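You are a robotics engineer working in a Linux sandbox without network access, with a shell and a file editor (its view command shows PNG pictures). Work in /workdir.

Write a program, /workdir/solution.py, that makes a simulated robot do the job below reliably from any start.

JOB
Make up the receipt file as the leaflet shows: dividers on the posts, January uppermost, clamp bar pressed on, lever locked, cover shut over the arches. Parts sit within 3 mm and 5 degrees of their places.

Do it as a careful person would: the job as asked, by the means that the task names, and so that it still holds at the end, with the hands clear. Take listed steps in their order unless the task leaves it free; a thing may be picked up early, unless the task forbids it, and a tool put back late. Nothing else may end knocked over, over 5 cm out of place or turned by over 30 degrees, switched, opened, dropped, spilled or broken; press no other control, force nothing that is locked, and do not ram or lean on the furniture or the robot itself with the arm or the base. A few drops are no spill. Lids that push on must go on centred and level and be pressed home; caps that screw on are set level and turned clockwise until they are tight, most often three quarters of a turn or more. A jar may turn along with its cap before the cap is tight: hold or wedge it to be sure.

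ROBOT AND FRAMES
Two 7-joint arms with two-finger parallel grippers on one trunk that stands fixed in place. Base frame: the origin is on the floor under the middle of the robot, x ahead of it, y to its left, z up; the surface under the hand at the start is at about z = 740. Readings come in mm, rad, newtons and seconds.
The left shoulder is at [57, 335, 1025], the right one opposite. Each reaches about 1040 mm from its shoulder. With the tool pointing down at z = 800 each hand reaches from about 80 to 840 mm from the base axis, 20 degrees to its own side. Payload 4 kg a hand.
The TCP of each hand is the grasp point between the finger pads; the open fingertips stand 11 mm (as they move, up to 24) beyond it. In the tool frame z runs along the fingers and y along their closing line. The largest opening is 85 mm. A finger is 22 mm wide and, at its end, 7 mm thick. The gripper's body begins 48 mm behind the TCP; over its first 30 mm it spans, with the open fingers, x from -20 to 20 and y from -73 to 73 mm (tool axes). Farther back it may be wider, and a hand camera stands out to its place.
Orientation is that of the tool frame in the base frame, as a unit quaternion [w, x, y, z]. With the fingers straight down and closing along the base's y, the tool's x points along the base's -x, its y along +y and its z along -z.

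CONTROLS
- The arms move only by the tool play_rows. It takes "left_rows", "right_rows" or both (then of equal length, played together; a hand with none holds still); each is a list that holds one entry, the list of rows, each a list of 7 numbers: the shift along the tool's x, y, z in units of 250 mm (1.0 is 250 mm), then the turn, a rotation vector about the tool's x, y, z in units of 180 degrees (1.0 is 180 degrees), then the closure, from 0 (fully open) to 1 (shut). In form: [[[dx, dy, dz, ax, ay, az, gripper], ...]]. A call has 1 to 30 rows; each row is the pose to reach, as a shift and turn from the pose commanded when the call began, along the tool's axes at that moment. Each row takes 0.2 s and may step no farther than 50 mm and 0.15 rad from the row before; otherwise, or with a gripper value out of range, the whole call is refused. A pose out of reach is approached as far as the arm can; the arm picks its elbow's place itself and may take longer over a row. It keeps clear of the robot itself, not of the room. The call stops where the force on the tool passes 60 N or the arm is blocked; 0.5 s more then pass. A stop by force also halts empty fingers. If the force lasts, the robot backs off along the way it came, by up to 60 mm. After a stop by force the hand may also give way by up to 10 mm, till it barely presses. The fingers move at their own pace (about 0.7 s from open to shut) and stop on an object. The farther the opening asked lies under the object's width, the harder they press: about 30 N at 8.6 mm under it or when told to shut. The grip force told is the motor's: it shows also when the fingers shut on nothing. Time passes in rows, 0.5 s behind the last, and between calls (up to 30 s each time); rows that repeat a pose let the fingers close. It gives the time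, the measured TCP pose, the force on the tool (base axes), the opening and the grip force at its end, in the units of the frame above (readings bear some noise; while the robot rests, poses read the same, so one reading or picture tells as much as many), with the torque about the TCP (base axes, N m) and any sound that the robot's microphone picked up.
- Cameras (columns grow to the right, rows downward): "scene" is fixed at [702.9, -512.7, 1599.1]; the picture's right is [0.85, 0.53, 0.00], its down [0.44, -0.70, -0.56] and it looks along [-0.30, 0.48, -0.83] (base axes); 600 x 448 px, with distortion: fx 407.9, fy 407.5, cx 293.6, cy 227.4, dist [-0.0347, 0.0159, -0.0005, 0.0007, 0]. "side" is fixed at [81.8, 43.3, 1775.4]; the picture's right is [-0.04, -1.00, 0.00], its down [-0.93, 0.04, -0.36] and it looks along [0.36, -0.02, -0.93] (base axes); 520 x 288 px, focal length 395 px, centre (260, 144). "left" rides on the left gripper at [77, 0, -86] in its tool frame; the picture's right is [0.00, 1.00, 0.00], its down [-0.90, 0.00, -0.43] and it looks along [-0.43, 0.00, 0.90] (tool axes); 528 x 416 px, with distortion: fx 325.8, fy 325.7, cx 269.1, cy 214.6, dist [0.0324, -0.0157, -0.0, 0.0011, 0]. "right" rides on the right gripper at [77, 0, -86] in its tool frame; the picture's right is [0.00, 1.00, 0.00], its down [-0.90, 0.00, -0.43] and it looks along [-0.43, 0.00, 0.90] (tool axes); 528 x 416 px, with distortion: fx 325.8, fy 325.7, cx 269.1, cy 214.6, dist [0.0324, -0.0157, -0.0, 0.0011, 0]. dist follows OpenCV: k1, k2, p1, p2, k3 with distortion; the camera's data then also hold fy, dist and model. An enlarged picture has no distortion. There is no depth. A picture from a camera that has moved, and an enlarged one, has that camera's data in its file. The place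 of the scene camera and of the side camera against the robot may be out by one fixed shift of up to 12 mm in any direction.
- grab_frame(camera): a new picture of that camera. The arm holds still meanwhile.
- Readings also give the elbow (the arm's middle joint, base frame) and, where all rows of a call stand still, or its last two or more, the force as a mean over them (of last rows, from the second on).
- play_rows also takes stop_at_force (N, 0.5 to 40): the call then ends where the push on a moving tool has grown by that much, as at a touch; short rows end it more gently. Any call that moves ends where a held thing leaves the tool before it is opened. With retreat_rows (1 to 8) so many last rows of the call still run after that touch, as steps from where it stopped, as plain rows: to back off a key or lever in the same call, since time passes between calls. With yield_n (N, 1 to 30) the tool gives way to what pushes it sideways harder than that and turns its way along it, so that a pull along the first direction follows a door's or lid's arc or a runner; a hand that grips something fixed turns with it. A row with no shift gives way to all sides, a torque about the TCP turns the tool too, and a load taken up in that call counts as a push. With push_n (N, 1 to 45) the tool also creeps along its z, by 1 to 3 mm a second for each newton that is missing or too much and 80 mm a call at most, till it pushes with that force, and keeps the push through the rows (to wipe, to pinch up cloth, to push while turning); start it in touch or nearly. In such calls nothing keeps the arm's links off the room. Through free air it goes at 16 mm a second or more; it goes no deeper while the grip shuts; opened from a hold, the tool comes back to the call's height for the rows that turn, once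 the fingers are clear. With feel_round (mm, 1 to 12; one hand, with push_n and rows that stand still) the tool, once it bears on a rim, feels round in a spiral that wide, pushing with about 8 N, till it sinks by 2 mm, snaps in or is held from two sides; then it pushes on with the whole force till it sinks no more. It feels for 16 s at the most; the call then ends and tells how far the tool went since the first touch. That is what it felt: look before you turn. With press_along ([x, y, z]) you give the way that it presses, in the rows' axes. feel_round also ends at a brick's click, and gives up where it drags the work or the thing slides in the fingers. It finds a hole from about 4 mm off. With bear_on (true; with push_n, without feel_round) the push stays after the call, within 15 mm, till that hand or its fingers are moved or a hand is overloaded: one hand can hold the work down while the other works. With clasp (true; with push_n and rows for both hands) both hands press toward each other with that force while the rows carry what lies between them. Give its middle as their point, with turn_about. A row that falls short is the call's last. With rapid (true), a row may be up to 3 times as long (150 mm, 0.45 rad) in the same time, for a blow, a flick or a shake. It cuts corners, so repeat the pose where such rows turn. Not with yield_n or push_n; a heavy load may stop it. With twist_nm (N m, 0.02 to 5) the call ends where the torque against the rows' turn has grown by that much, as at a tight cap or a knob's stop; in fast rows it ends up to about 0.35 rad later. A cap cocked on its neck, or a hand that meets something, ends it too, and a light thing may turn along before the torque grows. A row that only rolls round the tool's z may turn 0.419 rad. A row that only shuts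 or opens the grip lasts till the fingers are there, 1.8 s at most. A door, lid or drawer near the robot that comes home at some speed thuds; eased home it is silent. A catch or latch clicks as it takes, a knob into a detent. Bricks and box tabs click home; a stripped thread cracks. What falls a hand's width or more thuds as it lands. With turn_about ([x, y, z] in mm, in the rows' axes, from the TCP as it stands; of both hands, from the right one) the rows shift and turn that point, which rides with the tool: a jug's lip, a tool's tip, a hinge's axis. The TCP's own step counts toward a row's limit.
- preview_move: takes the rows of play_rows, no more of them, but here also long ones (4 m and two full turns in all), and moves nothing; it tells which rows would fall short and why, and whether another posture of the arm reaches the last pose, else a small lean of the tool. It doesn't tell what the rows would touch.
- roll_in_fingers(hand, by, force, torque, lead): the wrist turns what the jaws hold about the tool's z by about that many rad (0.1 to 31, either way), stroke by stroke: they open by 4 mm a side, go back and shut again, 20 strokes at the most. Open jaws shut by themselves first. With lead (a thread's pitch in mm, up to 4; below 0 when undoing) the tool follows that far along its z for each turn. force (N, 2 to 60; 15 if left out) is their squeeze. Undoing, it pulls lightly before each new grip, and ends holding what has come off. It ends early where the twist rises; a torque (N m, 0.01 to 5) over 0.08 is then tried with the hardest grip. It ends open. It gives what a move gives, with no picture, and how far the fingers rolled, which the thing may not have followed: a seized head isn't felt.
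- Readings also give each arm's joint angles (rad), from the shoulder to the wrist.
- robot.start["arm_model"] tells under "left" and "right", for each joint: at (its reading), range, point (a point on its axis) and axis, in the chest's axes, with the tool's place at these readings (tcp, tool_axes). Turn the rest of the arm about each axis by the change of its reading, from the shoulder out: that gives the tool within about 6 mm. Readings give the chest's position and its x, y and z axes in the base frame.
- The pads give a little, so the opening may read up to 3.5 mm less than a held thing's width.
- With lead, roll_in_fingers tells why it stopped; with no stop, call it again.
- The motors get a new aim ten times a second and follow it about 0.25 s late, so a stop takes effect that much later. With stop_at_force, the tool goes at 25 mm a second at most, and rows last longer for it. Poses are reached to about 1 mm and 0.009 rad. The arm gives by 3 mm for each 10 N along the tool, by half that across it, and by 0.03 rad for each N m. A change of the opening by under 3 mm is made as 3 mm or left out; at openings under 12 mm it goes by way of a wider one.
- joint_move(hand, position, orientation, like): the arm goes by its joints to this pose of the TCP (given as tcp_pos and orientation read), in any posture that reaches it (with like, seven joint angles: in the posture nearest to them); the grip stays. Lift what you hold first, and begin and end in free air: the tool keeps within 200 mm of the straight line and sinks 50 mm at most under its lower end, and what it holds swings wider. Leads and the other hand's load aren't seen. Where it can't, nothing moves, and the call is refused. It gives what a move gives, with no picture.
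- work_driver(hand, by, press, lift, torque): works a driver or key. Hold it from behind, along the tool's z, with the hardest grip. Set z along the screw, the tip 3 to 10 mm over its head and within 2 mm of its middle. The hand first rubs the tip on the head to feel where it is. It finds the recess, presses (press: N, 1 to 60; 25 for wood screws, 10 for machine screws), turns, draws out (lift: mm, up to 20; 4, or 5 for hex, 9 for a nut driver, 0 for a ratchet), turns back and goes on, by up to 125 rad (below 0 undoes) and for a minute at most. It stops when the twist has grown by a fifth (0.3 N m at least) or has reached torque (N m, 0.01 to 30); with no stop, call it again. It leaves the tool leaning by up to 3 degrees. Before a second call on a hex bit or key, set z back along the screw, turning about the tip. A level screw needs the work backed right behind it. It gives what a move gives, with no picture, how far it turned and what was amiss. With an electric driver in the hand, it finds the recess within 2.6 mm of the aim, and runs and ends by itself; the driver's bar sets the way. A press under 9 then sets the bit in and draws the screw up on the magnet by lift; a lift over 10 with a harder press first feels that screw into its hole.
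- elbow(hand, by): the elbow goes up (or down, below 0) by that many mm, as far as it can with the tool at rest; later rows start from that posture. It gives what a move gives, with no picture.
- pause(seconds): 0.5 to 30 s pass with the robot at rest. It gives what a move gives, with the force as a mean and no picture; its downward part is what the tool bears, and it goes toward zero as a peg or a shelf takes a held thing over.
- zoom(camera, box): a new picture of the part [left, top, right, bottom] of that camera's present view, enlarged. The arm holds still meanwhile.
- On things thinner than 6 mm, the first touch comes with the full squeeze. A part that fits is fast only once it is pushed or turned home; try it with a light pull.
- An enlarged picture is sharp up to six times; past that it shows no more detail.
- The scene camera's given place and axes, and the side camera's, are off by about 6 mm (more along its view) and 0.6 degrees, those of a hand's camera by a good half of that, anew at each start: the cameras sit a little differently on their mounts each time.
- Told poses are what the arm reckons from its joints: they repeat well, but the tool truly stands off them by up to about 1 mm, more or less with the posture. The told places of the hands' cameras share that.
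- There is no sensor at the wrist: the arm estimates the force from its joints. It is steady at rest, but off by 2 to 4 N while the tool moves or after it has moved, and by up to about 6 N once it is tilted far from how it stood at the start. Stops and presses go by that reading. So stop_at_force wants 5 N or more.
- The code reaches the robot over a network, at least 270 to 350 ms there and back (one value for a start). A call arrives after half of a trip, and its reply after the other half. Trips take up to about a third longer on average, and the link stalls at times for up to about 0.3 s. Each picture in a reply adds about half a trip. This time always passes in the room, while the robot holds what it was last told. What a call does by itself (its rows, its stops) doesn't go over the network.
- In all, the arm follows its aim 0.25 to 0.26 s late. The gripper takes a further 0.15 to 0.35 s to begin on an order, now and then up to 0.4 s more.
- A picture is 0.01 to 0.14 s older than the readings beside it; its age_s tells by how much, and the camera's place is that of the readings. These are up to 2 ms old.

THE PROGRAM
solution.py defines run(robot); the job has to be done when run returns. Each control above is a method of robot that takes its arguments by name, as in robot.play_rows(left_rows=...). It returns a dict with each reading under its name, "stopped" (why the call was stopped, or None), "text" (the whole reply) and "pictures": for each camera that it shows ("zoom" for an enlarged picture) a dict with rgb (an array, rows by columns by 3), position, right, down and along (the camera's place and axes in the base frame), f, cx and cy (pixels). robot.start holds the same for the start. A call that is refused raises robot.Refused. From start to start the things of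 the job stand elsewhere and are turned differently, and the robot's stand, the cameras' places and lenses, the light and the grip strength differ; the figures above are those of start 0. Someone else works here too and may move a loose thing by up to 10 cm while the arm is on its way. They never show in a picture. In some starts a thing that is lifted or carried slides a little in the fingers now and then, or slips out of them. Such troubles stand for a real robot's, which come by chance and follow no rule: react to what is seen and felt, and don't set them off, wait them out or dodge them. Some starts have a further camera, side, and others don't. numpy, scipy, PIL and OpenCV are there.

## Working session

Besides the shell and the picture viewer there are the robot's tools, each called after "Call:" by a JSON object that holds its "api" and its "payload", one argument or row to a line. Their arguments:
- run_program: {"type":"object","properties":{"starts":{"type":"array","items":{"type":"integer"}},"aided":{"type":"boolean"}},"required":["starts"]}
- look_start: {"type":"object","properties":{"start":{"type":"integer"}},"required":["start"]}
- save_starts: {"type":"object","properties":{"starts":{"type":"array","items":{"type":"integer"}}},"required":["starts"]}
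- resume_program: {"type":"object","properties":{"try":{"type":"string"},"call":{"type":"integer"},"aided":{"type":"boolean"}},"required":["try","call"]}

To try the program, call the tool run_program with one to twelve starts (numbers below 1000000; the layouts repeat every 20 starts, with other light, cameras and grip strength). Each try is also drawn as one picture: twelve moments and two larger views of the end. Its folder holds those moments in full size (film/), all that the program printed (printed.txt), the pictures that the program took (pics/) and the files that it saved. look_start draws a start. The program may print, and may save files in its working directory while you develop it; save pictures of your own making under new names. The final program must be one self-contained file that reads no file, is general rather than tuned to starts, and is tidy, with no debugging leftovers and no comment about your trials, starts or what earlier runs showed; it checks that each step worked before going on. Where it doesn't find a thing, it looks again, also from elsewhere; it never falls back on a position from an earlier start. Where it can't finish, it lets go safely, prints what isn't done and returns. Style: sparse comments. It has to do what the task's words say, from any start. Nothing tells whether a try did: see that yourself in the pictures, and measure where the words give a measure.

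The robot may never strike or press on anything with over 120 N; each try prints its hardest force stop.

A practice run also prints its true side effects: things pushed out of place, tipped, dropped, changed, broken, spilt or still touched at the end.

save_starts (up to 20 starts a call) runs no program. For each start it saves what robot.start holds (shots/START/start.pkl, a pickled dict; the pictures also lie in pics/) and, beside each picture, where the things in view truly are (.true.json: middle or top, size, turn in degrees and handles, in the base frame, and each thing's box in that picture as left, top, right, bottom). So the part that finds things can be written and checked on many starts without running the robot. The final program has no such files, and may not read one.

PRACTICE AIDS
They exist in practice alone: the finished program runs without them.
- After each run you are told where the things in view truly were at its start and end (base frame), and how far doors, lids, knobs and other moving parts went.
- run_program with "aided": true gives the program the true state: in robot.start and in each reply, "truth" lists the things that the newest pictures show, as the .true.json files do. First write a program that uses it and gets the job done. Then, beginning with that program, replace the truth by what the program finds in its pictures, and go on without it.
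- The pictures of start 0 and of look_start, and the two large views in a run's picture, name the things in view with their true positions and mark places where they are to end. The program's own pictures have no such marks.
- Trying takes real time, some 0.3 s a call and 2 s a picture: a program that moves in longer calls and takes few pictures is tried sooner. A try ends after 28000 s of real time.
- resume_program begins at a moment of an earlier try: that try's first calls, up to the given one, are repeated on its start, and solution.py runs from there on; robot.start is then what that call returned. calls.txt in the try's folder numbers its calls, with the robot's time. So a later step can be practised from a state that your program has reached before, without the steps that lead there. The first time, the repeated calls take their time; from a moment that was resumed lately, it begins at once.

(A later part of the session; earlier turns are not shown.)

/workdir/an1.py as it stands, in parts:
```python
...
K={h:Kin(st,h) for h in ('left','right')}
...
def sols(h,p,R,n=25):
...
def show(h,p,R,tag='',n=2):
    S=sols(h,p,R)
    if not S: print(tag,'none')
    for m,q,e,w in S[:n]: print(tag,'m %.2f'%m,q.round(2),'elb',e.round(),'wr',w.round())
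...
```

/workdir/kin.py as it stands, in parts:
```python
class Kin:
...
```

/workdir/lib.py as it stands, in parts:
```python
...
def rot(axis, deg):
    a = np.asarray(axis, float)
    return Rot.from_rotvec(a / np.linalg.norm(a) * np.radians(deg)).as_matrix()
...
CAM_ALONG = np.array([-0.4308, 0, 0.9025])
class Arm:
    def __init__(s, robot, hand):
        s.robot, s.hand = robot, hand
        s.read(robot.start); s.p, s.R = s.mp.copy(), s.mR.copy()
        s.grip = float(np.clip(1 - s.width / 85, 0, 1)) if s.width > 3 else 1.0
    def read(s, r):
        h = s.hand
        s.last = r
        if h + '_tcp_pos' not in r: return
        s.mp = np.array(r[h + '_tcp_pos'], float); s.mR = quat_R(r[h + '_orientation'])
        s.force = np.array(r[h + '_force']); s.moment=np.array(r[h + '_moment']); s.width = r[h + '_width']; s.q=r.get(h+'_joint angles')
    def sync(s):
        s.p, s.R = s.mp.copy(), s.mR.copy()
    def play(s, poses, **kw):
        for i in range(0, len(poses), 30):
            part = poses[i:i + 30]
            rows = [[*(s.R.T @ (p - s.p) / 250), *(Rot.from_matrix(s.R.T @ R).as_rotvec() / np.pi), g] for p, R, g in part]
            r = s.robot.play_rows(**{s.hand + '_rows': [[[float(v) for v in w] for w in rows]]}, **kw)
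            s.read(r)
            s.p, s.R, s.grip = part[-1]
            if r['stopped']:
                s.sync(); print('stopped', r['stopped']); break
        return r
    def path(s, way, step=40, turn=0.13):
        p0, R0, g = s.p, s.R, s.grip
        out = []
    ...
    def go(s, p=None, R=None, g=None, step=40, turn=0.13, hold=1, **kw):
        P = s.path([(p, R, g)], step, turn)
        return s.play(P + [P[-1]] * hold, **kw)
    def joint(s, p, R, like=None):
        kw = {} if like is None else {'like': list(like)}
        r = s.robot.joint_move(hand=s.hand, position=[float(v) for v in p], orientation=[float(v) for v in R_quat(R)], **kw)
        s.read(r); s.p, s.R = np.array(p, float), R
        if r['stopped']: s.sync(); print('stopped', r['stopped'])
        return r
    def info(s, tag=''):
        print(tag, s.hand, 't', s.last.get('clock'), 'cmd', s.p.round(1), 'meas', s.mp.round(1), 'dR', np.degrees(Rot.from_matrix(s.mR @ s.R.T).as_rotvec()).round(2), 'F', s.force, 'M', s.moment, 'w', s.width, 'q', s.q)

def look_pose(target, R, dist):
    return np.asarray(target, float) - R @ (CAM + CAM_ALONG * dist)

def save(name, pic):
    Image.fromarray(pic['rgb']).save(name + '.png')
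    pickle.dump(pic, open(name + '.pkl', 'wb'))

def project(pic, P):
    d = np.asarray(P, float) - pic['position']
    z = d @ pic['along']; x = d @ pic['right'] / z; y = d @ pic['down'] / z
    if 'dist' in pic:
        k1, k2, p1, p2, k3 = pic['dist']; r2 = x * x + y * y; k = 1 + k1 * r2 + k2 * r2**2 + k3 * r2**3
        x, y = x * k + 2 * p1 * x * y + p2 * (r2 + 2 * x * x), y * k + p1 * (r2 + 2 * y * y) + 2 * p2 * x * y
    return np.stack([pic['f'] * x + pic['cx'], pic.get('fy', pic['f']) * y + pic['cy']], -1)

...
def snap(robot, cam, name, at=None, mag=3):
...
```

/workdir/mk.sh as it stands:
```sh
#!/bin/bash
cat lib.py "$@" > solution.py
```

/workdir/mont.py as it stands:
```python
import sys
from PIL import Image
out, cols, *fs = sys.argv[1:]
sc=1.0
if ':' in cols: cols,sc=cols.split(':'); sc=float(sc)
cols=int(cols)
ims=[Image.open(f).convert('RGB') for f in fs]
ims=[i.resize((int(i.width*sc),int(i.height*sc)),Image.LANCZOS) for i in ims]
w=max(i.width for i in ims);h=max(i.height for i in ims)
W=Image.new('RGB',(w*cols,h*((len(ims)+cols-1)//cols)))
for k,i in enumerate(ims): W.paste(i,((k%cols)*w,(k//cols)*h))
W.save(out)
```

```bash
cd /workdir; cat kin.py >> lib.py; python3 - <<'EOF'
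s=open('lib.py').read()
s=s.replace("""s.sync(); print('stopped', r['stopped']); break
""","""s.sync(); print('stopped', r['stopped']); break
            if np.linalg.norm(s.mp - s.p) > 3 and np.linalg.norm(s.force) < 6 or Rot.from_matrix(s.mR @ s.R.T).magnitude() > 0.04:
                s.info('SHORT'); s.sync()
""")
s=s.replace("s.robot, s.hand = robot, hand\n","s.robot, s.hand = robot, hand; s.kin = Kin(robot.start, hand) if 'arm_model' in robot.start else None\n")
s+='''
def toolR(z, x):
    z = np.array(z, float); x = np.array(x, float); z /= np.linalg.norm(z); x -= z * (x @ z); x /= np.linalg.norm(x)
    return np.c_[x, np.cross(z, x), z]
def camR(along, side):
    """tool axes so that the camera looks along `along`, camera on the `side` of the tool"""
    return toolR(along, side) @ rot(Y, 25.52)
'''
open('lib.py','w').write(s)
EOF
sed -i '/^exec(open/d' an1.py
cat > an2.py <<'EOF'
from an1 import *
print(camR([0,0,-1],[0,-1,0])@CAM_ALONG)
for dx,dy in [(0,0),(-50,0),(50,-50),(0,-200),(-50,-150)]:
    P=np.array([382+dx,-20+dy,800])
    for nm,R,d in [('top-y',camR([0,0,-1],[0,-1,0]),230),('top-x',camR([0,0,-1],[-1,0,0]),230),('obl cam up',camR([0,-0.7,-0.7],[0,-1,1]),230),('obl cam low',camR([0,-0.7,-0.7],[0,1,-1]),230)]:
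        show('left',look_pose(P,R,d),R,f'{dx},{dy} {nm}',2)
EOF
python3 an2.py
```

```text
[ 0.00000000e+00 -5.16067786e-05 -1.00004744e+00]
0,0 top-y m 0.57 [-0.33  0.99 -1.56  1.96  1.02  0.9   0.  ] elb [ 385.  454. 1262.] wr [ 382.  146. 1198.]
0,0 top-y m 0.56 [-0.05  0.48 -0.78  1.97 -0.06  0.55  0.99] elb [ 249.  347. 1400.] wr [ 382.  146. 1198.]
0,0 top-x m 0.49 [ 0.38  0.89 -0.55  1.11  0.1   1.55  2.31] elb [ 364.  217. 1293.] wr [ 548.  -20. 1198.]
0,0 top-x m 0.39 [ 0.21  1.05 -1.07  1.1  -2.67 -1.62 -1.1 ] elb [ 415.  262. 1240.] wr [ 548.  -20. 1199.]
0,0 obl cam up m 0.31 [-0.95  1.62 -1.32  2.22  0.79  0.32  1.05] elb [ 296.  678. 1012.] wr [382. 379. 964.]
0,0 obl cam up m 0.31 [-0.95  1.61 -1.31  2.22 -2.37 -0.31 -2.08] elb [ 297.  678. 1014.] wr [382. 379. 965.]
0,0 obl cam low m 0.57 [-0.33  0.95 -1.52  1.96 -2.16 -0.97  0.03] elb [ 376.  449. 1276.] wr [ 382.  144. 1199.]
0,0 obl cam low m 0.56 [ 0.09  0.42 -0.57  1.97 -0.1   0.61 -2.09] elb [ 229.  321. 1410.] wr [ 382.  145. 1199.]
-50,0 top-y m 0.44 [-0.32  0.87 -1.54  2.09  0.99  0.78 -0.1 ] elb [ 357.  442. 1301.] wr [ 332.  146. 1199.]
-50,0 top-y m 0.43 [-0.    0.38 -0.76  2.1  -0.18  0.48  1.04] elb [ 212.  337. 1417.] wr [ 332.  146. 1198.]
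-50,0 top-x m 0.57 [ 0.25  0.9  -0.89  1.29  0.29  1.47  2.08] elb [ 379.  257. 1289.] wr [ 498.  -20. 1198.]
-50,0 top-x m 0.47 [ 0.15  1.07 -1.26  1.28 -2.57 -1.57 -1.3 ] elb [ 424.  284. 1231.] wr [ 498.  -20. 1199.]
-50,0 obl cam up m 0.15 [-0.98  1.59 -1.25  2.38  1.05  0.2   0.81] elb [ 286.  685. 1021.] wr [332. 379. 964.]
-50,0 obl cam up m 0.15 [-0.94  1.47 -1.13  2.38 -0.07  0.1   1.93] elb [ 300.  672. 1073.] wr [332. 379. 964.]
-50,0 obl cam low m 0.44 [-0.32  0.88 -1.55  2.09 -2.15 -0.89 -0.1 ] elb [ 360.  441. 1299.] wr [ 332.  145. 1199.]
-50,0 obl cam low m 0.43 [ 0.07  0.36 -0.66  2.1  -0.09  0.54 -2.18] elb [ 203.  327. 1421.] wr [ 332.  145. 1199.]
50,-50 top-y m 0.79 [-0.18  1.12 -1.58  1.74  1.11  1.06  0.03] elb [ 428.  410. 1213.] wr [ 432.   96. 1198.]
50,-50 top-y m 0.78 [ 0.07  0.61 -0.75  1.75  0.09  0.63  0.84] elb [ 298.  321. 1372.] wr [ 432.   96. 1198.]
50,-50 top-x m 0.27 [ 0.54  1.05 -0.33  0.68 -0.02  1.77  2.38] elb [ 374.  147. 1237.] wr [ 598.  -70. 1198.]
50,-50 top-x m 0.24 [ 0.44  1.12 -0.77  0.67 -2.81 -1.79 -0.92] elb [ 403.  177. 1213.] wr [ 598.  -70. 1199.]
50,-50 obl cam up m 0.46 [-0.78  1.66 -1.39  2.07  0.92  0.34  0.87] elb [352. 632. 994.] wr [432. 329. 964.]
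50,-50 obl cam up m 0.46 [-0.77  1.62 -1.35  2.08 -2.35 -0.29 -2.15] elb [ 355.  630. 1012.] wr [432. 329. 965.]
50,-50 obl cam low m 0.79 [-0.18  1.02 -1.46  1.74 -2.14 -1.05  0.1 ] elb [ 408.  404. 1250.] wr [ 432.   94. 1199.]
50,-50 obl cam low m 0.78 [ 0.16  0.57 -0.6   1.75  0.06  0.7  -2.27] elb [ 281.  302. 1382.] wr [ 432.   95. 1199.]
0,-200 top-y m 1.01 [ 0.26  0.96 -1.24  1.52  0.94  0.88 -0.03] elb [ 393.  252. 1269.] wr [ 382.  -54. 1198.]
0,-200 top-y m 0.97 [ 1.05  0.61  0.28  1.56 -0.68  0.76  1.18] elb [ 186.  123. 1369.] wr [ 382.  -54. 1198.]
0,-200 top-x none
0,-200 obl cam up m 0.40 [-0.36  1.74 -1.45  2.13  2.31  0.39 -0.57] elb [445. 487. 962.] wr [382. 179. 965.]
0,-200 obl cam up m 0.40 [-0.33  1.57 -1.29  2.13 -0.31 -0.25  1.96] elb [ 454.  478. 1031.] wr [382. 179. 964.]
0,-200 obl cam low m 0.97 [ 1.15  0.63  0.44  1.56 -0.67  0.86 -1.97] elb [ 168.  106. 1364.] wr [ 382.  -55. 1199.]
0,-200 obl cam low m 0.97 [ 0.24  1.04 -1.36  1.52 -2.08 -1.08 -0.1 ] elb [ 412.  254. 1242.] wr [ 382.  -55. 1199.]
-50,-150 top-y m 0.76 [ 0.17  0.85 -1.25  1.77  0.93  0.76 -0.15] elb [ 368.  288. 1308.] wr [ 332.   -4. 1199.]
-50,-150 top-y m 0.73 [ 0.89  0.47  0.01  1.8  -0.53  0.58  1.09] elb [ 184.  186. 1400.] wr [ 332.   -4. 1198.]
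-50,-150 top-x m 0.37 [ 0.7   1.05 -0.5   0.72  0.06  1.67  2.12] elb [ 342.  100. 1236.] wr [ 498. -170. 1198.]
-50,-150 top-x m 0.32 [ 0.9   1.    0.17  0.74  2.68 -1.72 -0.79] elb [ 284.   54. 1250.] wr [ 498. -170. 1199.]
-50,-150 obl cam up m 0.20 [-0.42  1.52 -1.2   2.34  0.07 -0.35  1.61] elb [ 439.  511. 1053.] wr [332. 229. 964.]
-50,-150 obl cam up m 0.19 [-0.3   1.27 -0.93  2.34 -2.34  0.51 -2.36] elb [ 440.  455. 1154.] wr [332. 229. 965.]
-50,-150 obl cam low m 0.76 [ 0.16  0.89 -1.31  1.77 -2.17 -0.91 -0.18] elb [ 379.  290. 1296.] wr [ 332.   -5. 1199.]
-50,-150 obl cam low m 0.73 [ 0.99  0.47  0.14  1.8  -0.47  0.66 -2.1 ] elb [ 169.  174. 1400.] wr [ 332.   -5. 1199.]
```

```bash
cd /workdir; cat >> lib.py <<'EOF'

def posture(arm, p, R, seed):
    k = arm.kin
    def pull(q):
        m = np.minimum(q - k.lim[:, 0], k.lim[:, 1] - q)
        return -0.3 * np.sign(q - k.lim.mean(1)) * np.exp(-m / 0.3) - 0.05 * (q - seed)
    q, e = k.ik(np.array(p, float), R, seed, pull=pull)
    return [float(v) for v in q]
def jump(arm, p, R, seed):
    return arm.joint(p, R, posture(arm, p, R, np.array(seed)))
EOF
cat > e3.py <<'EOF'

def truth(r, name):
    for t in r.get('truth', []):
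        if name in t['name']: print('   truth', {k: v for k, v in t.items() if k != 'box'})

def run(robot):
    L, Rr = Arm(robot, 'left'), Arm(robot, 'right')
    Ro = camR([0.6, -0.5, -0.5], [0, 0, -1])
    jump(L, look_pose([535, 110, 900], Ro, 330), Ro, [0, 0.5, -0.7, 2.0, 0, 0.6, -2.0]); L.info()
    a = np.radians(30); R = toolR([0, np.cos(a), -np.sin(a)], [0, np.sin(a), np.cos(a)])
    P = np.array([535, 137, 888.0])
    jump(Rr, P - 60 * R[:, 2] + 30 * Z, R, [-0.15, 1.2, -1.1, 1.6, 0.5, 0.4, 0.8]); Rr.info()
    Rr.go(P - 45 * R[:, 2], R, 0.84, hold=5); Rr.info()
    snap(robot, 'right', 'pre'); snap(robot, 'left', 'prel', P, 2)
    Rr.go(P, step=12, stop_at_force=8); Rr.info()
    snap(robot, 'right', 'at', P, 2); snap(robot, 'left', 'atl', P, 2)
    Rr.go(g=1.0, hold=3); Rr.info()
    Rr.go(P + 60 * Z, step=15); Rr.info()
    snap(robot, 'left', 'up'); 
    Rt = camR([0, 0, -1], [0, -1, 0])
    jump(L, [380, 330, 1050], Rt, [-0.33, 0.99, -1.56, 1.96, 1.02, 0.9, 0]); L.info()
    Rr.go(P + [0, -50, 170], step=30); Rr.info()
    Rr.go(P + [0, -370, 170], step=40); Rr.info()
    T = rot(X, -15) @ rot(Y, 90)
    hole = np.array([535, 341 - 12, 822.0])
    H = np.array([382, -60, 830.0])
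    Rr.go(H + T @ (P - hole) + 80 * Z, T @ R); Rr.info()
    Rr.go(H + T @ (P - hole), T @ R); Rr.info()
    r = robot.grab_frame(camera='side'); truth(r, 'purple')
    snap(robot, 'right', 'hold'); snap(robot, 'scene', 'holds', H + [0, -100, 0], 3)
    L.go(look_pose([382, -20, 800], Rt, 250), Rt); L.info()
    snap(robot, 'left', 'obs', [382, -40, 800], 2.5)
    Ro = camR([0, -0.7, -0.7], [0, 1, -1])
    jump(L, look_pose([382, -20, 800], Ro, 280), Ro, [0.09, 0.42, -0.57, 1.97, -0.1, 0.61, -2.09]); L.info()
    snap(robot, 'left', 'obl', [382, -40, 800], 2.5)
    for i in range(6):
        Rr.go(Rr.p + [0.3, 0.3, 0]); Rr.info()
EOF
./mk.sh e3.py
```

```text
(no output)
```

Call:
{"api": "run_program", "payload": {
  "starts": [0],
  "aided": true
}}

```text
start 0: the program ran to its end; ended at 73 s after 35 calls; force stops 0; side effects: rf april is still touched; picture: runs/005_start0/film.png
truly, at the start (base frame, mm): purple divider middle [535.0, 230.0, 822.0], turned -90.0 degrees; blue divider middle [601.0, 140.0, 822.0], turned -90.0 degrees; green divider middle [557.0, 200.0, 822.0], turned -90.0 degrees; pink divider middle [623.0, 110.0, 822.0], turned -90.0 degrees; orange divider middle [513.0, 260.0, 822.0], turned -90.0 degrees; yellow divider middle [579.0, 170.0, 822.0], turned -90.0 degrees; clamp bar middle [513.0, -116.0, 756.0], turned 168.0 degrees; receipt file lever middle [383.0, -6.0, 812.0], turned to 68.0 degrees (shut 0.0, open 68.0); receipt file front board middle [382.0, 248.0, 749.0], turned to -0.0 degrees (shut 101.0, open 0.0); receipt file middle [382.0, -107.0, 774.0], turned -90.0 degrees; receipt file arches middle [382.0, 23.0, 787.0], turned to 24.0 degrees (shut 0.0, open 25.0); receipt file leaflet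 middle [787.0, -186.0, 873.0], turned -89.0 degrees; receipt file lower eyelet spring middle [380.0, 144.0, 750.0], slid to -0.0 (shut 0.0, open 2.0); filing board middle [465.0, 70.0, 758.0], turned -90.0 degrees; receipt file spine middle [386.0, 70.0, 749.0], turned to 0.0 degrees (shut 90.0, open 0.0)
truly, at the end (base frame, mm): purple divider middle [527.0, 227.0, 822.0], turned -90.0 degrees; blue divider middle [593.0, 138.0, 822.0], turned -90.0 degrees; green divider middle [343.0, -166.0, 859.0], turned -77.0 degrees; pink divider middle [616.0, 108.0, 822.0], turned -90.0 degrees; orange divider middle [505.0, 257.0, 822.0], turned -90.0 degrees; yellow divider middle [575.0, 169.0, 822.0], turned -90.0 degrees; clamp bar middle [507.0, -119.0, 756.0], turned 169.0 degrees; receipt file lever middle [376.0, -9.0, 812.0], turned to 68.0 degrees (shut 0.0, open 68.0); receipt file arches middle [375.0, 20.0, 787.0], turned to 24.0 degrees (shut 0.0, open 25.0); receipt file spine middle [378.0, 66.0, 749.0], turned to 0.0 degrees (shut 90.0, open 0.0); receipt file middle [376.0, -111.0, 774.0], turned -90.0 degrees; filing board middle [457.0, 67.0, 758.0], turned -90.0 degrees; receipt file front board middle [374.0, 244.0, 749.0], turned to -0.0 degrees (shut 101.0, open 0.0); receipt file leaflet middle [787.0, -186.0, 873.0], turned -89.0 degrees
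truly, parts that move: receipt file lever turns from 0 (shut) to 68 (open) degrees: 68 at the start, 68 to 68 on the way, 68 at the end; receipt file front board turns from 101 (shut) to 0 (open) degrees: -0 at the start, -0 to -0 on the way, -0 at the end; receipt file arches turns from 0 (shut) to 25 (open) degrees: 24 at the start, 24 to 24 on the way, 24 at the end; receipt file lower eyelet spring slides from 0 (shut) to 2 (open) mm: -0 at the start, -0 to -0 on the way, -0 at the end; receipt file spine turns from 90 (shut) to 0 (open) degrees: 0 at the start, 0 to 0 on the way, 0 at the end; receipt file upper eyelet spring slides from 0 (shut) to 2 (open) mm: -0 at the start, -0 to -0 on the way, 0 at the end
 w 85.2 q [-1.264, 1.0, -1.986, 1.789, 0.581, 1.485, 0.826]
 right t 43.2 cmd [ 535.   87. 1058.] meas [ 534.1   86.8 1058.2] dR [-0.04  0.24  0.23] F [ 1.1  1.5 -2.3] M [0.18 0.05 0.16] w 1.2 q [-0.353, 1.045, -1.431, 1.543, 0.33, 0.576, 0.864]
 right t 45.8 cmd [ 535. -233. 1058.] meas [ 534.5 -233.1 1058.7] dR [-0.11  0.31  0.27] F [ 0.9  2.2 -1.3] M [-0.02  0.23  0.08] w 1.2 q [-0.997, 1.216, -1.655, 1.513, 0.293, 1.138, 1.185]
 right t 49.4 cmd [ 448.  -245.5  959.7] meas [ 447.9 -246.2  960.3] dR [-0.17  0.44  0.29] F [ 1.3  3.1 -0.8] M [0.11 0.05 0.39] w 1.2 q [-0.803, 1.319, -1.124, 1.353, -0.112, 1.6, 0.239]
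 right t 50.8 cmd [ 448.  -245.5  879.7] meas [ 447.2 -245.5  880.9] dR [-0.21  0.26  0.34] F [ 2.2  2.2 -1.5] M [0.27 0.14 0.37] w 1.2 q [-0.785, 1.449, -1.066, 1.335, -0.019, 1.55, 0.321]
   truth {'name': 'purple divider', 'centre': [527.0, 227.0, 822.0], 'size': [222.0, 148.0, 1.0], 'yaw': -90.0, 'tilt': 91, 'foot_top_z': [748.0, 896.0]}
 left t 55.9 cmd [382.   12.4 939.2] meas [381.6  12.  939.2] dR [ 0.12 -0.08  0.02] F [-1.5  1.1 -1.1] M [-0.33 -0.05 -0.03] w 85.2 q [-0.337, 0.801, -1.426, 1.936, 0.761, 0.784, 0.215]
 left t 64.5 cmd [382.   76.7 942.6] meas [382.2  76.8 942.6] dR [ 0.02 -0.13 -0.31] F [-1.   0.6 -0.2] M [-0.24 -0.02 -0.04] w 85.2 q [-0.054, 0.33, -0.62, 1.965, -0.154, 0.738, -1.984]
 right t 67.0 cmd [ 448.3 -245.2  879.7] meas [ 447.6 -245.9  880.9] dR [-0.15  0.35  0.23] F [ 0.1  3.  -1.3] M [ 0.13 -0.04  0.13] w 1.2 q [-0.785, 1.447, -1.065, 1.335, -0.019, 1.55, 0.321]
 right t 68.2 cmd [ 448.6 -244.9  879.7] meas [ 448.3 -245.3  880.8] dR [-0.15  0.35  0.23] F [-0.9  2.6 -1.5] M [0.25 0.   0.03] w 1.2 q [-0.784, 1.449, -1.065, 1.332, -0.019, 1.552, 0.321]
 right t 69.4 cmd [ 448.9 -244.6  879.7] meas [ 448.3 -245.4  880.9] dR [-0.21  0.32  0.21] F [-0.8  2.7 -1.6] M [0.25 0.01 0.06] w 1.2 q [-0.784, 1.449, -1.065, 1.332, -0.019, 1.552, 0.321]
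 right t 70.6 cmd [ 449.2 -244.3  879.7] meas [ 449.4 -244.8  880.8] dR [-0.21  0.32  0.21] F [-0.4  3.  -0.7] M [ 0.11 -0.07  0.12] w 1.2 q [-0.782, 1.449, -1.065, 1.328, -0.021, 1.552, 0.321]
 right t 71.8 cmd [ 449.5 -244.   879.7] meas [ 449.4 -244.8  880.8] dR [-0.21  0.32  0.21] F [-0.5  2.9 -0.8] M [ 0.13 -0.06  0.1 ] w 1.2 q [-0.782, 1.449, -1.065, 1.328, -0.021, 1.552, 0.321]
 right t 73.0 cmd [ 449.8 -243.7  879.7] meas [ 449.4 -244.9  880.8] dR [-0.21  0.32  0.21] F [-0.5  2.9 -0.7] M [ 0.11 -0.07  0.1 ] w 1.2 q [-0.782, 1.449, -1.065, 1.328, -0.021, 1.552, 0.321]
```

```bash
cd /workdir; R=runs/005_start0; head -9 $R/printed.txt; python3 mont.py tmp/a.png 3 $R/pre.png $R/prel.png $R/prelz0.png $R/at.png $R/atl.png $R/atlz0.png $R/hold.png $R/obsz0.png $R/oblz0.png
```

```text
 left t 14.6 cmd [ 406.6  217.  1045.5] meas [ 406.9  217.1 1045. ] dR [-0.3  -0.05 -0.18] F [ 0.1 -0.2 -1.7] M [-0.12 -0.05  0.02] w 85.2 q [-0.447, -0.154, -0.396, 2.149, -0.614, 0.799, -2.042]
 right t 20.0 cmd [535.  85. 948.] meas [535.1  85.2 948. ] dR [-0.02 -0.03 -0.11] F [-0.1  1.6 -2.8] M [ 0.32  0.01 -0.01] w 85.2 q [-0.339, 1.227, -1.335, 1.632, 0.426, 0.433, 0.944]
 right t 22.0 cmd [535.   98.  910.5] meas [541.8  97.1 910.6] dR [ 0.02 -0.75 -0.81] F [ 6.9  3.7 -3.9] M [ 0.19 -0.25 -0.41] w 14.8 q [-0.3, 1.283, -1.281, 1.63, 0.457, 0.36, 0.967]
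stopped stopped in row 2 (right hand): the force on the tool changed by as much as was asked; the commanded pose now lies on the row's line, as far along as the tool got
 right t 25.2 cmd [544.2  99.7 909.7] meas [544.2  99.7 909.7] dR [0. 0. 0.] F [ 2.7  3.5 -2. ] M [ 0.11 -0.02 -0.1 ] w 13.7 q [-0.293, 1.279, -1.274, 1.628, 0.459, 0.347, 0.963]
 right t 29.6 cmd [544.2  99.7 909.7] meas [548.3  98.8 909.6] dR [ 0.14 -0.5  -0.1 ] F [ 7.2  3.3 -2.3] M [ 0.39 -0.28 -0.16] w 1.6 q [-0.295, 1.285, -1.276, 1.621, 0.464, 0.347, 0.972]
 right t 31.4 cmd [535. 137. 948.] meas [535.6 135.4 946.4] dR [-0.48 -0.27  0.31] F [ 3.3  0.6 -4.8] M [ 0.16 -0.12  0.05] w 1.6 q [-0.211, 1.19, -1.269, 1.59, 0.426, 0.351, 0.895]
 left t 41.2 cmd [ 380.  330. 1050.] meas [ 380.1  330.2 1050.1] dR [ 0.02 -0.14  0.11] F [-1.3  0.4 -1.7] M [-0.19 -0.16 -0.1 ] w 85.2 q [-1.264, 1.0, -1.986, 1.789, 0.581, 1.485, 0.826]
 right t 43.2 cmd [ 535.   87. 1058.] meas [ 534.1   86.8 1058.2] dR [-0.04  0.24  0.23] F [ 1.1  1.5 -2.3] M [0.18 0.05 0.16] w 1.2 q [-0.353, 1.045, -1.431, 1.543, 0.33, 0.576, 0.864]
```

View /workdir/tmp/a.png

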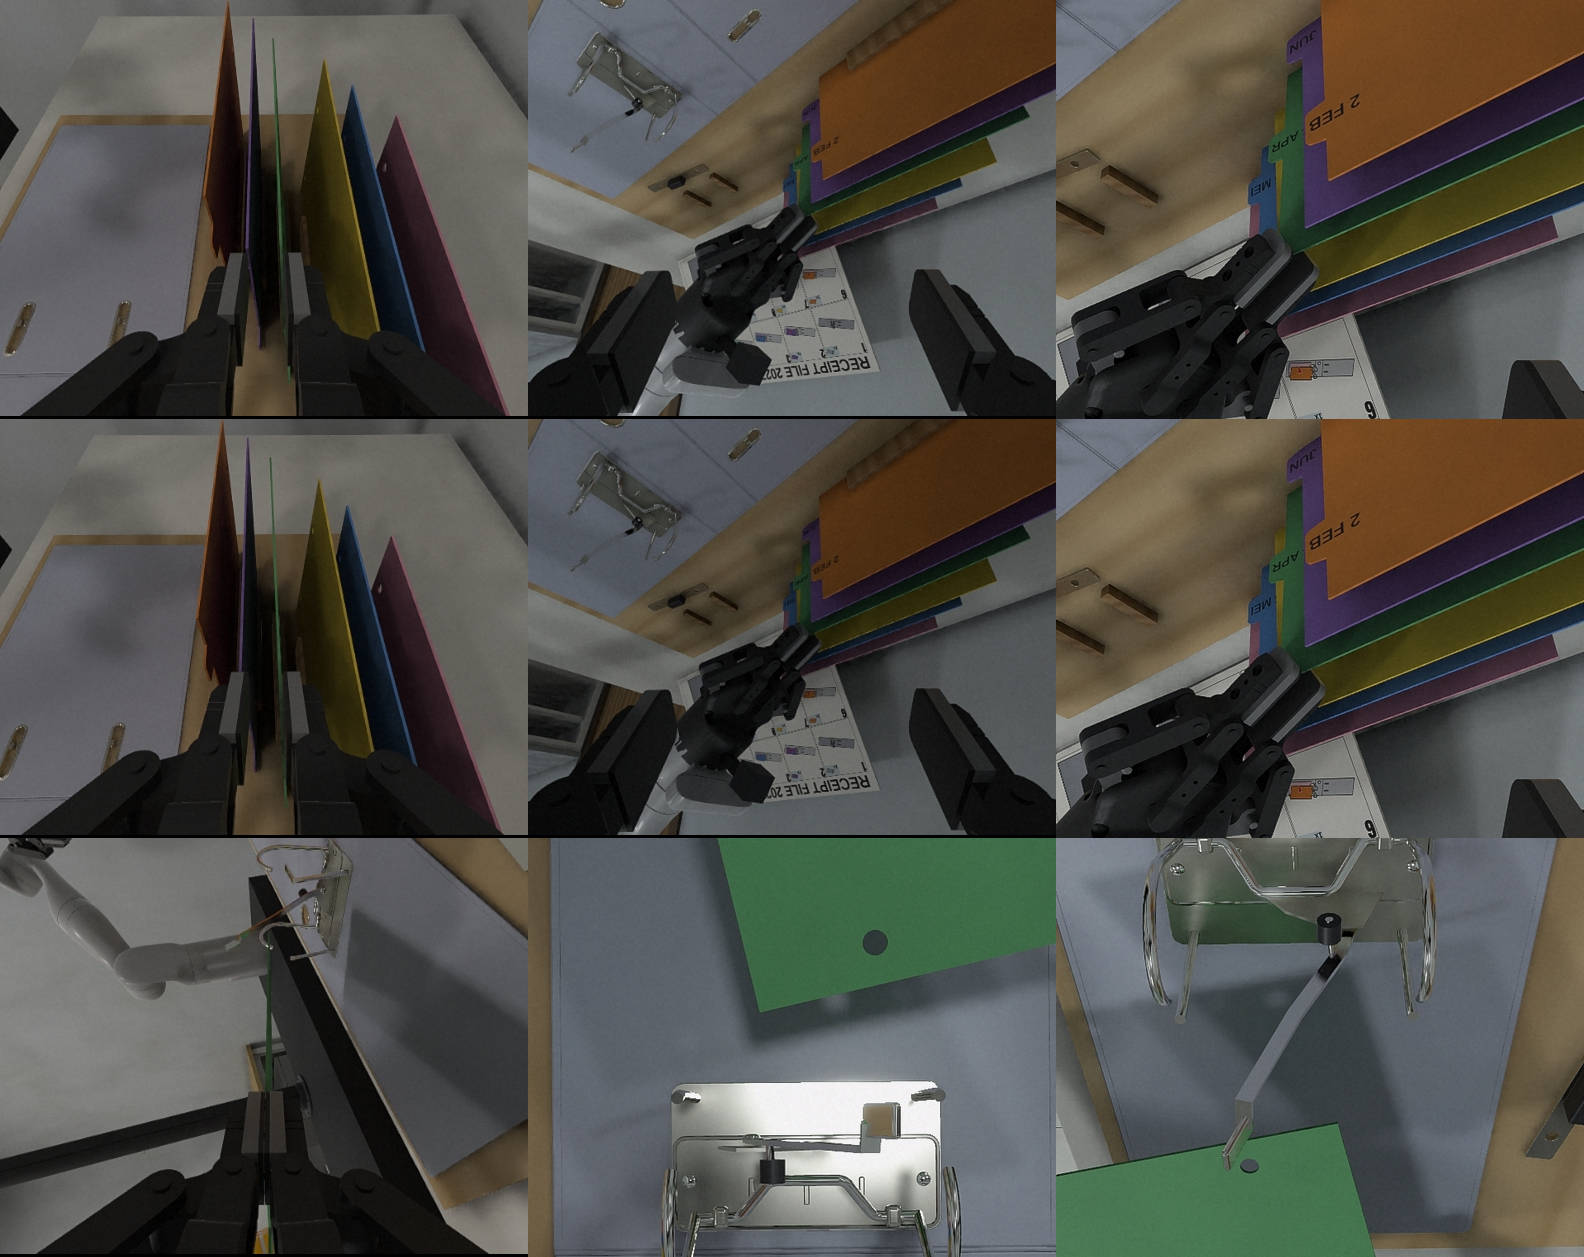

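```bash
cd /workdir
cat > e4.py <<'EOF'

def run(robot):
    L, Rr = Arm(robot, 'left'), Arm(robot, 'right')
    R = toolR(Y, Z)
    P = np.array([430, 40, 930.0])
    Rt = camR([0, 0, -1], [0, -1, 0])
    jump(L, look_pose(P - 20 * Y, Rt, 260), Rt, [-0.33, 0.99, -1.56, 1.96, 1.02, 0.9, 0]); L.info()
    Rr.go([430, -120, 1000], g=1.0, hold=3)
    jump(Rr, P - 120 * Y, R, [-0.5, 1.4, -1.1, 1.8, 0.5, 0.4, 0.8]); Rr.info()
    Rr.go(P); Rr.info()
    snap(robot, 'left', 'g0', P - 20 * Y, 2.5)
    Rr.go(g=0.87, hold=5); Rr.info()
    snap(robot, 'left', 'g1', P - 20 * Y, 2.5)
    Rr.go(R=toolR(Y, X), g=1.0); Rr.info()
    snap(robot, 'left', 'g2', P - 20 * Y, 2.5)
    Rr.go(P + 80 * Y); Rr.info()
    snap(robot, 'left', 'g3', P - 20 * Y, 1.5)
EOF
./mk.sh e4.py
```

```text
(no output)
```

Call:
{"api": "run_program", "payload": {
  "starts": [0]
}}

```text
start 0: the program ran to its end; ended at 29 s after 15 calls; force stops 0; side effects: none; picture: runs/006_start0/film.png
truly, at the start (base frame, mm): purple divider middle [535.0, 230.0, 822.0], turned -90.0 degrees; blue divider middle [601.0, 140.0, 822.0], turned -90.0 degrees; green divider middle [557.0, 200.0, 822.0], turned -90.0 degrees; pink divider middle [623.0, 110.0, 822.0], turned -90.0 degrees; orange divider middle [513.0, 260.0, 822.0], turned -90.0 degrees; yellow divider middle [579.0, 170.0, 822.0], turned -90.0 degrees; clamp bar middle [513.0, -116.0, 756.0], turned 168.0 degrees; receipt file lever middle [383.0, -6.0, 812.0], turned to 68.0 degrees (shut 0.0, open 68.0); receipt file front board middle [382.0, 248.0, 749.0], turned to -0.0 degrees (shut 101.0, open 0.0); receipt file middle [382.0, -107.0, 774.0], turned -90.0 degrees; receipt file arches middle [382.0, 23.0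, 787.0], turned to 24.0 degrees (shut 0.0, open 25.0); receipt file leaflet middle [787.0, -186.0, 873.0], turned -89.0 degrees; receipt file lower eyelet spring middle [380.0, 144.0, 750.0], slid to -0.0 (shut 0.0, open 2.0); filing board middle [465.0, 70.0, 758.0], turned -90.0 degrees; receipt file spine middle [386.0, 70.0, 749.0], turned to 0.0 degrees (shut 90.0, open 0.0)
truly, at the end (base frame, mm): purple divider middle [535.0, 230.0, 822.0], turned -90.0 degrees; blue divider middle [601.0, 140.0, 822.0], turned -90.0 degrees; green divider middle [557.0, 200.0, 822.0], turned -90.0 degrees; pink divider middle [623.0, 110.0, 822.0], turned -90.0 degrees; orange divider middle [513.0, 260.0, 822.0], turned -90.0 degrees; yellow divider middle [579.0, 170.0, 822.0], turned -90.0 degrees; clamp bar middle [513.0, -116.0, 756.0], turned 168.0 degrees; receipt file lever middle [383.0, -6.0, 812.0], turned to 68.0 degrees (shut 0.0, open 68.0); receipt file arches middle [382.0, 23.0, 787.0], turned to 24.0 degrees (shut 0.0, open 25.0); receipt file spine middle [386.0, 70.0, 749.0], turned to 0.0 degrees (shut 90.0, open 0.0); filing board middle [465.0, 70.0, 758.0], turned -90.0 degrees; receipt file front board middle [382.0, 248.0, 749.0], turned to -0.0 degrees (shut 101.0, open 0.0); receipt file middle [382.0, -107.0, 774.0], turned -90.0 degrees
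truly, parts that move: receipt file lever turns from 0 (shut) to 68 (open) degrees: 68 at the start, 68 to 68 on the way, 68 at the end; receipt file front board turns from 101 (shut) to 0 (open) degrees: -0 at the start, -0 to -0 on the way, -0 at the end; receipt file arches turns from 0 (shut) to 25 (open) degrees: 24 at the start, 24 to 24 on the way, 24 at the end; receipt file lower eyelet spring slides from 0 (shut) to 2 (open) mm: -0 at the start, -0 to -0 on the way, -0 at the end; receipt file spine turns from 90 (shut) to 0 (open) degrees: 0 at the start, 0 to 0 on the way, 0 at the end
 left t 7.6 cmd [ 430.    52.4 1079.2] meas [ 429.7   52.9 1079.7] dR [ 0.02 -0.14  0.11] F [-0.2  0.9 -2. ] M [-0.2   0.    0.04] w 85.2 q [-0.475, 0.817, -1.733, 1.573, 0.653, 1.271, 0.374]
 right t 15.3 cmd [430. -80. 930.] meas [429.9 -80.3 929.8] dR [-0.   -0.11  0.11] F [-1.2  2.8 -2.1] M [ 0.5   0.06 -0.3 ] w 0.0 q [-0.955, 1.848, -1.456, 2.039, 0.349, 0.478, 1.518]
 right t 16.9 cmd [430.  40. 930.] meas [429.9  40.3 930.2] dR [-0.11 -0.11  0.23] F [-0.5  1.7 -2.8] M [ 0.6   0.07 -0.1 ] w 0.0 q [-0.632, 1.838, -1.447, 2.037, 0.38, 0.155, 1.487]
 right t 20.5 cmd [430.  40. 930.] meas [429.9  40.1 930.1] dR [-0.06 -0.06  0.17] F [-0.4  1.7 -2.9] M [ 0.62  0.08 -0.09] w 10.8 q [-0.634, 1.838, -1.447, 2.039, 0.38, 0.155, 1.487]
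 right t 25.3 cmd [430.  40. 930.] meas [430.1  40.2 930.4] dR [-0.    0.08 -0.08] F [-0.4  1.6 -1.2] M [ 0.33  0.06 -0.04] w 0.0 q [-0.625, 1.761, -1.37, 2.044, -0.372, 0.148, 0.637]
 right t 27.9 cmd [430. 120. 930.] meas [429.9 120.1 930.4] dR [0. 0. 0.] F [-0.1  0.7 -3.8] M [0.67 0.05 0.  ] w 0.0 q [-0.412, 1.831, -1.461, 1.976, -0.361, -0.009, 0.642]
```

```bash
cd /workdir; cat > ortho.py <<'EOF'
from lib import *
def ortho(pic, o, eu, ev, ur, vr, res=5, grid=10, gain=1.0):
    o,eu,ev=map(lambda a:np.array(a,float),(o,eu,ev))
    u=np.arange(ur[0],ur[1],1/res); v=np.arange(vr[0],vr[1],1/res)
    P=o+u[None,:,None]*eu+v[:,None,None]*ev
    uv=(project(pic,P)-0.5).astype(np.float32)
    im=cv2.remap(pic['rgb'],uv[...,0],uv[...,1],cv2.INTER_CUBIC)
    im=np.clip(255*(im/255.)**(1/gain),0,255).astype(np.uint8)
    if grid:
        ov=im.copy()
        for a in np.arange(np.ceil(ur[0]/grid)*grid,ur[1],grid):
            x=int(round((a-ur[0])*res)); cv2.line(ov,(x,0),(x,im.shape[0]),(0,255,255),1); cv2.putText(im,str(int(a)),(x+2,10),0,0.35,(255,255,0))
        for a in np.arange(np.ceil(vr[0]/grid)*grid,vr[1],grid):
            y=int(round((a-vr[0])*res)); cv2.line(ov,(0,y),(im.shape[1],y),(0,255,255),1); cv2.putText(im,str(int(a)),(2,y-2),0,0.35,(255,255,0))
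        im=cv2.addWeighted(im,0.75,ov,0.25,0)
    return im
def ld(f): return pickle.load(open(f+'.pkl','rb'))
EOF
python3 -c "
from ortho import *
R='runs/006_start0/'
a=[ortho(ld(R+n),[430,40,z],X,-Y,(-70,70),(-35,85),4,10,1.8) for n,z in (('g0z0',941),('g1z0',941),('g2z0',945))]
b=ortho(ld(R+'g3'),[430,120,935],X,-Y,(-80,130),(-35,205),2,20,1.8)
H=480
b=cv2.copyMakeBorder(b,0,0,0,560-b.shape[1],0)
Image.fromarray(np.vstack([np.hstack(a[:2]),np.hstack([a[2],b])])).save('tmp/a.png')
"
```

```text
(no output)
```

View /workdir/tmp/a.png

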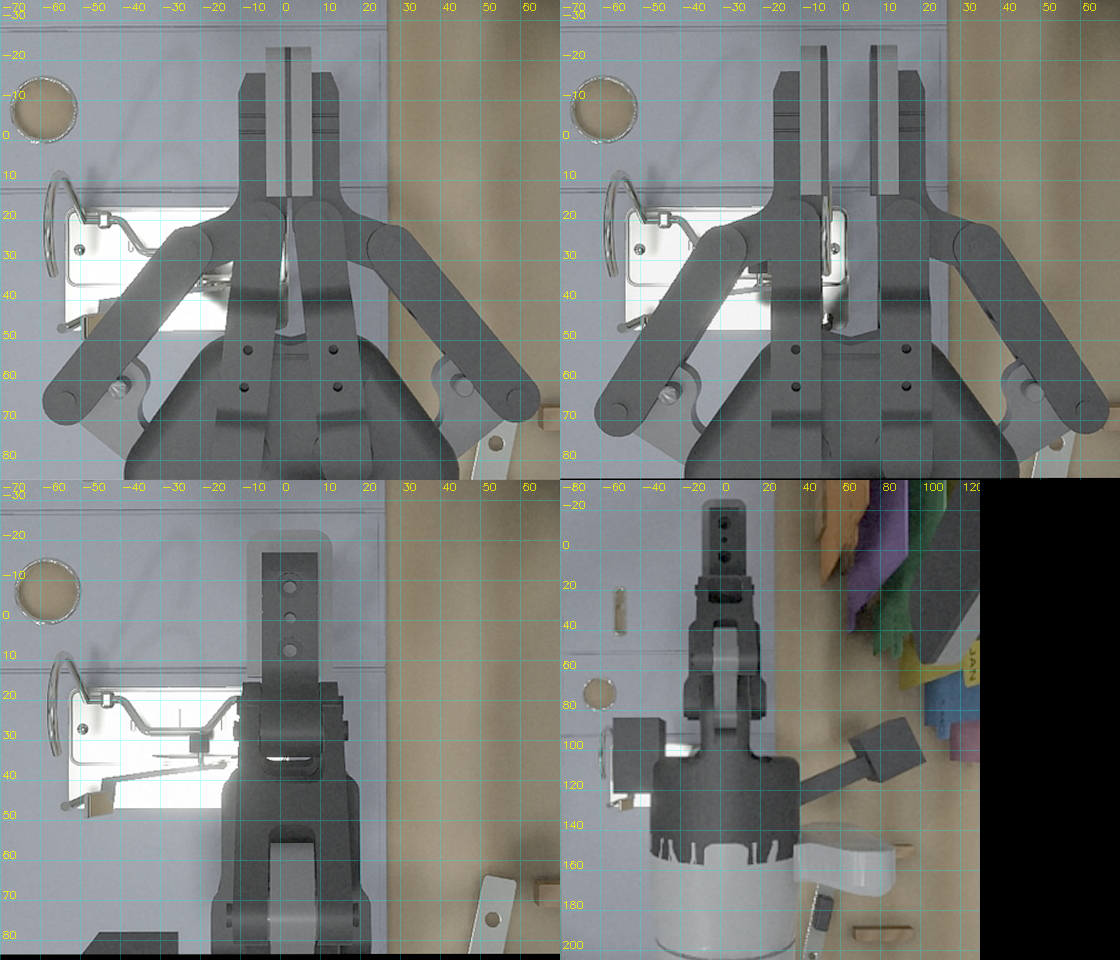

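```bash
cd /workdir
cat > an3.py <<'EOF'
from an1 import *
k=K['right']
for al in (35,40,45):
  for th in (14,20):
    a=np.radians(al); Rr=toolR([0,np.cos(a),-np.sin(a)],[0,np.sin(a),np.cos(a)])
    out=[]
    for dx,dy in [(0,0),(50,-50),(50,-100),(0,-150),(0,-200),(-50,-150)]:
        ms=[]
        for z in (757,806):
            T=rot(X,-th)@rot(Y,90)
            S=sols('right',np.array([382+dx,-20+dy,z])+rot(X,-th)@[76,-198,0],T@Rr,8)
            ms.append('%.2f/%d'%(S[0][0],S[0][2][2]) if S else 'none')
        out.append(','.join(ms))
    print(al,th,out)
EOF
python3 an3.py
```

```text
35 14 ['0.45/1008,0.43/1095', '0.19/1021,0.16/1084', '0.07/1002,0.04/1076', '0.10/1007,0.07/1092', 'none,none', '0.22/1025,0.21/1075']
35 20 ['0.50/1067,0.47/1127', '0.24/1079,0.21/1114', '0.13/1002,0.12/1070', '0.17/1050,0.14/1079', '0.04/1066,none', '0.27/1133,0.21/1183']
40 14 ['0.31/1072,0.34/1021', '0.07/1003,0.06/1056', 'none,none', 'none,none', 'none,none', '0.15/1059,0.13/1063']
40 20 ['0.39/1063,0.37/1061', '0.13/1037,0.12/1058', 'none,none', '0.07/1083,0.05/1079', 'none,none', '0.21/1104,0.17/1100']
45 14 ['0.23/1004,0.23/1044', 'none,none', 'none,none', 'none,none', 'none,none', '0.07/1053,0.05/1081']
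45 20 ['0.28/1049,0.10/1164', 'none,none', 'none,none', 'none,none', 'none,none', '0.11/1121,0.09/1127']
```

```bash
cd /workdir
cat > e5.py <<'EOF'

def truth(r, name):
    for t in r.get('truth', []):
        if name in t['name']: print('   truth', {k: v for k, v in t.items() if k != 'box'})
SL = [-0.33, 0.7, -1.2, 1.8, 0.6, 0.9, 0.4]
SR = [-0.15, 1.0, -1.1, 1.6, 0.5, 0.7, 0.8]
def run(robot):
    L, Rr = Arm(robot, 'left'), Arm(robot, 'right')
    for c in ('left', 'right'): save('start_' + c, robot.start['pictures'][c])
    C = np.array([382, -20, 800.])
    Rq = camR([0, 0, -1], [0, 1, 0])
    jump(Rr, look_pose([420, -200, 750], Rq, 430), Rq, SR); Rr.info()
    snap(robot, 'right', 'r_over')
    Rr.go(look_pose([382, -80, 750], Rq, 330), Rq); Rr.info()
    snap(robot, 'right', 'r_top', [C], 2.5)
    Ro = camR([0, 0.7, -0.7], [0, 1, 1])
    Rr.go(look_pose(C, Ro, 300), Ro); Rr.info()
    snap(robot, 'right', 'r_obl', [C], 3)
    Ro = camR([0.5, 0.5, -0.7], [1, 1, 1])
    Rr.go(look_pose(C, Ro, 280), Ro); Rr.info()
    snap(robot, 'right', 'r_obl2', [C], 3)
    Rr.go([480, -200, 1000], Rq)
    Rt = camR([0, 0, -1], [0, -1, 0])
    jump(L, look_pose([420, 200, 750], Rt, 430), Rt, SL); L.info()
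    snap(robot, 'left', 'l_over')
    L.go(look_pose([362, -20, 800], Rt, 350), Rt, 1.0, hold=3); L.info()
    snap(robot, 'left', 'l_top', [[382, 0, 750], [382, -200, 750]], 2.5)
    a = np.radians(30); R = toolR([0, np.cos(a), -np.sin(a)], [0, np.sin(a), np.cos(a)])
    P = np.array([535, 131 + 8, 897.0])
    Rr.go(g=0.85, hold=3)
    Rr.go(P - 45 * R[:, 2] + 40 * Z, R); Rr.info()
    Rr.go(P - 45 * R[:, 2], R); Rr.info()
    snap(robot, 'right', 'pre', P + 30 * Y, 2.5)
    Rr.go(P, step=12, stop_at_force=6); Rr.info()
    snap(robot, 'right', 'at', P + 20 * Y, 2.5)
    Rr.go(g=1.0, hold=3); Rr.info()
    snap(robot, 'right', 'shut', P + 20 * Y, 2.5)
    Rr.go(P + 45 * Z, step=15); Rr.info()
    Rr.go(P + [0, -100, 60], step=30); Rr.info()
    Rr.go(P + [0, -390, 60], step=40); Rr.info()
    T = rot(X, -15) @ rot(Y, 90)
    hole = np.array([535, 341 - 12, 822.0])
    H = np.array([382, -60, 810.0])
    Rr.go(H + T @ (P - hole) + 60 * Z, T @ R); Rr.info()
    Rr.go(H + T @ (P - hole), T @ R); Rr.info()
    r = robot.grab_frame(camera='side'); truth(r, 'purple')
    snap(robot, 'right', 'hold', C, 3)
    snap(robot, 'left', 'obs', [382, -40, 800], 3)
EOF
./mk.sh e5.py
```

```text
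(no output)
```

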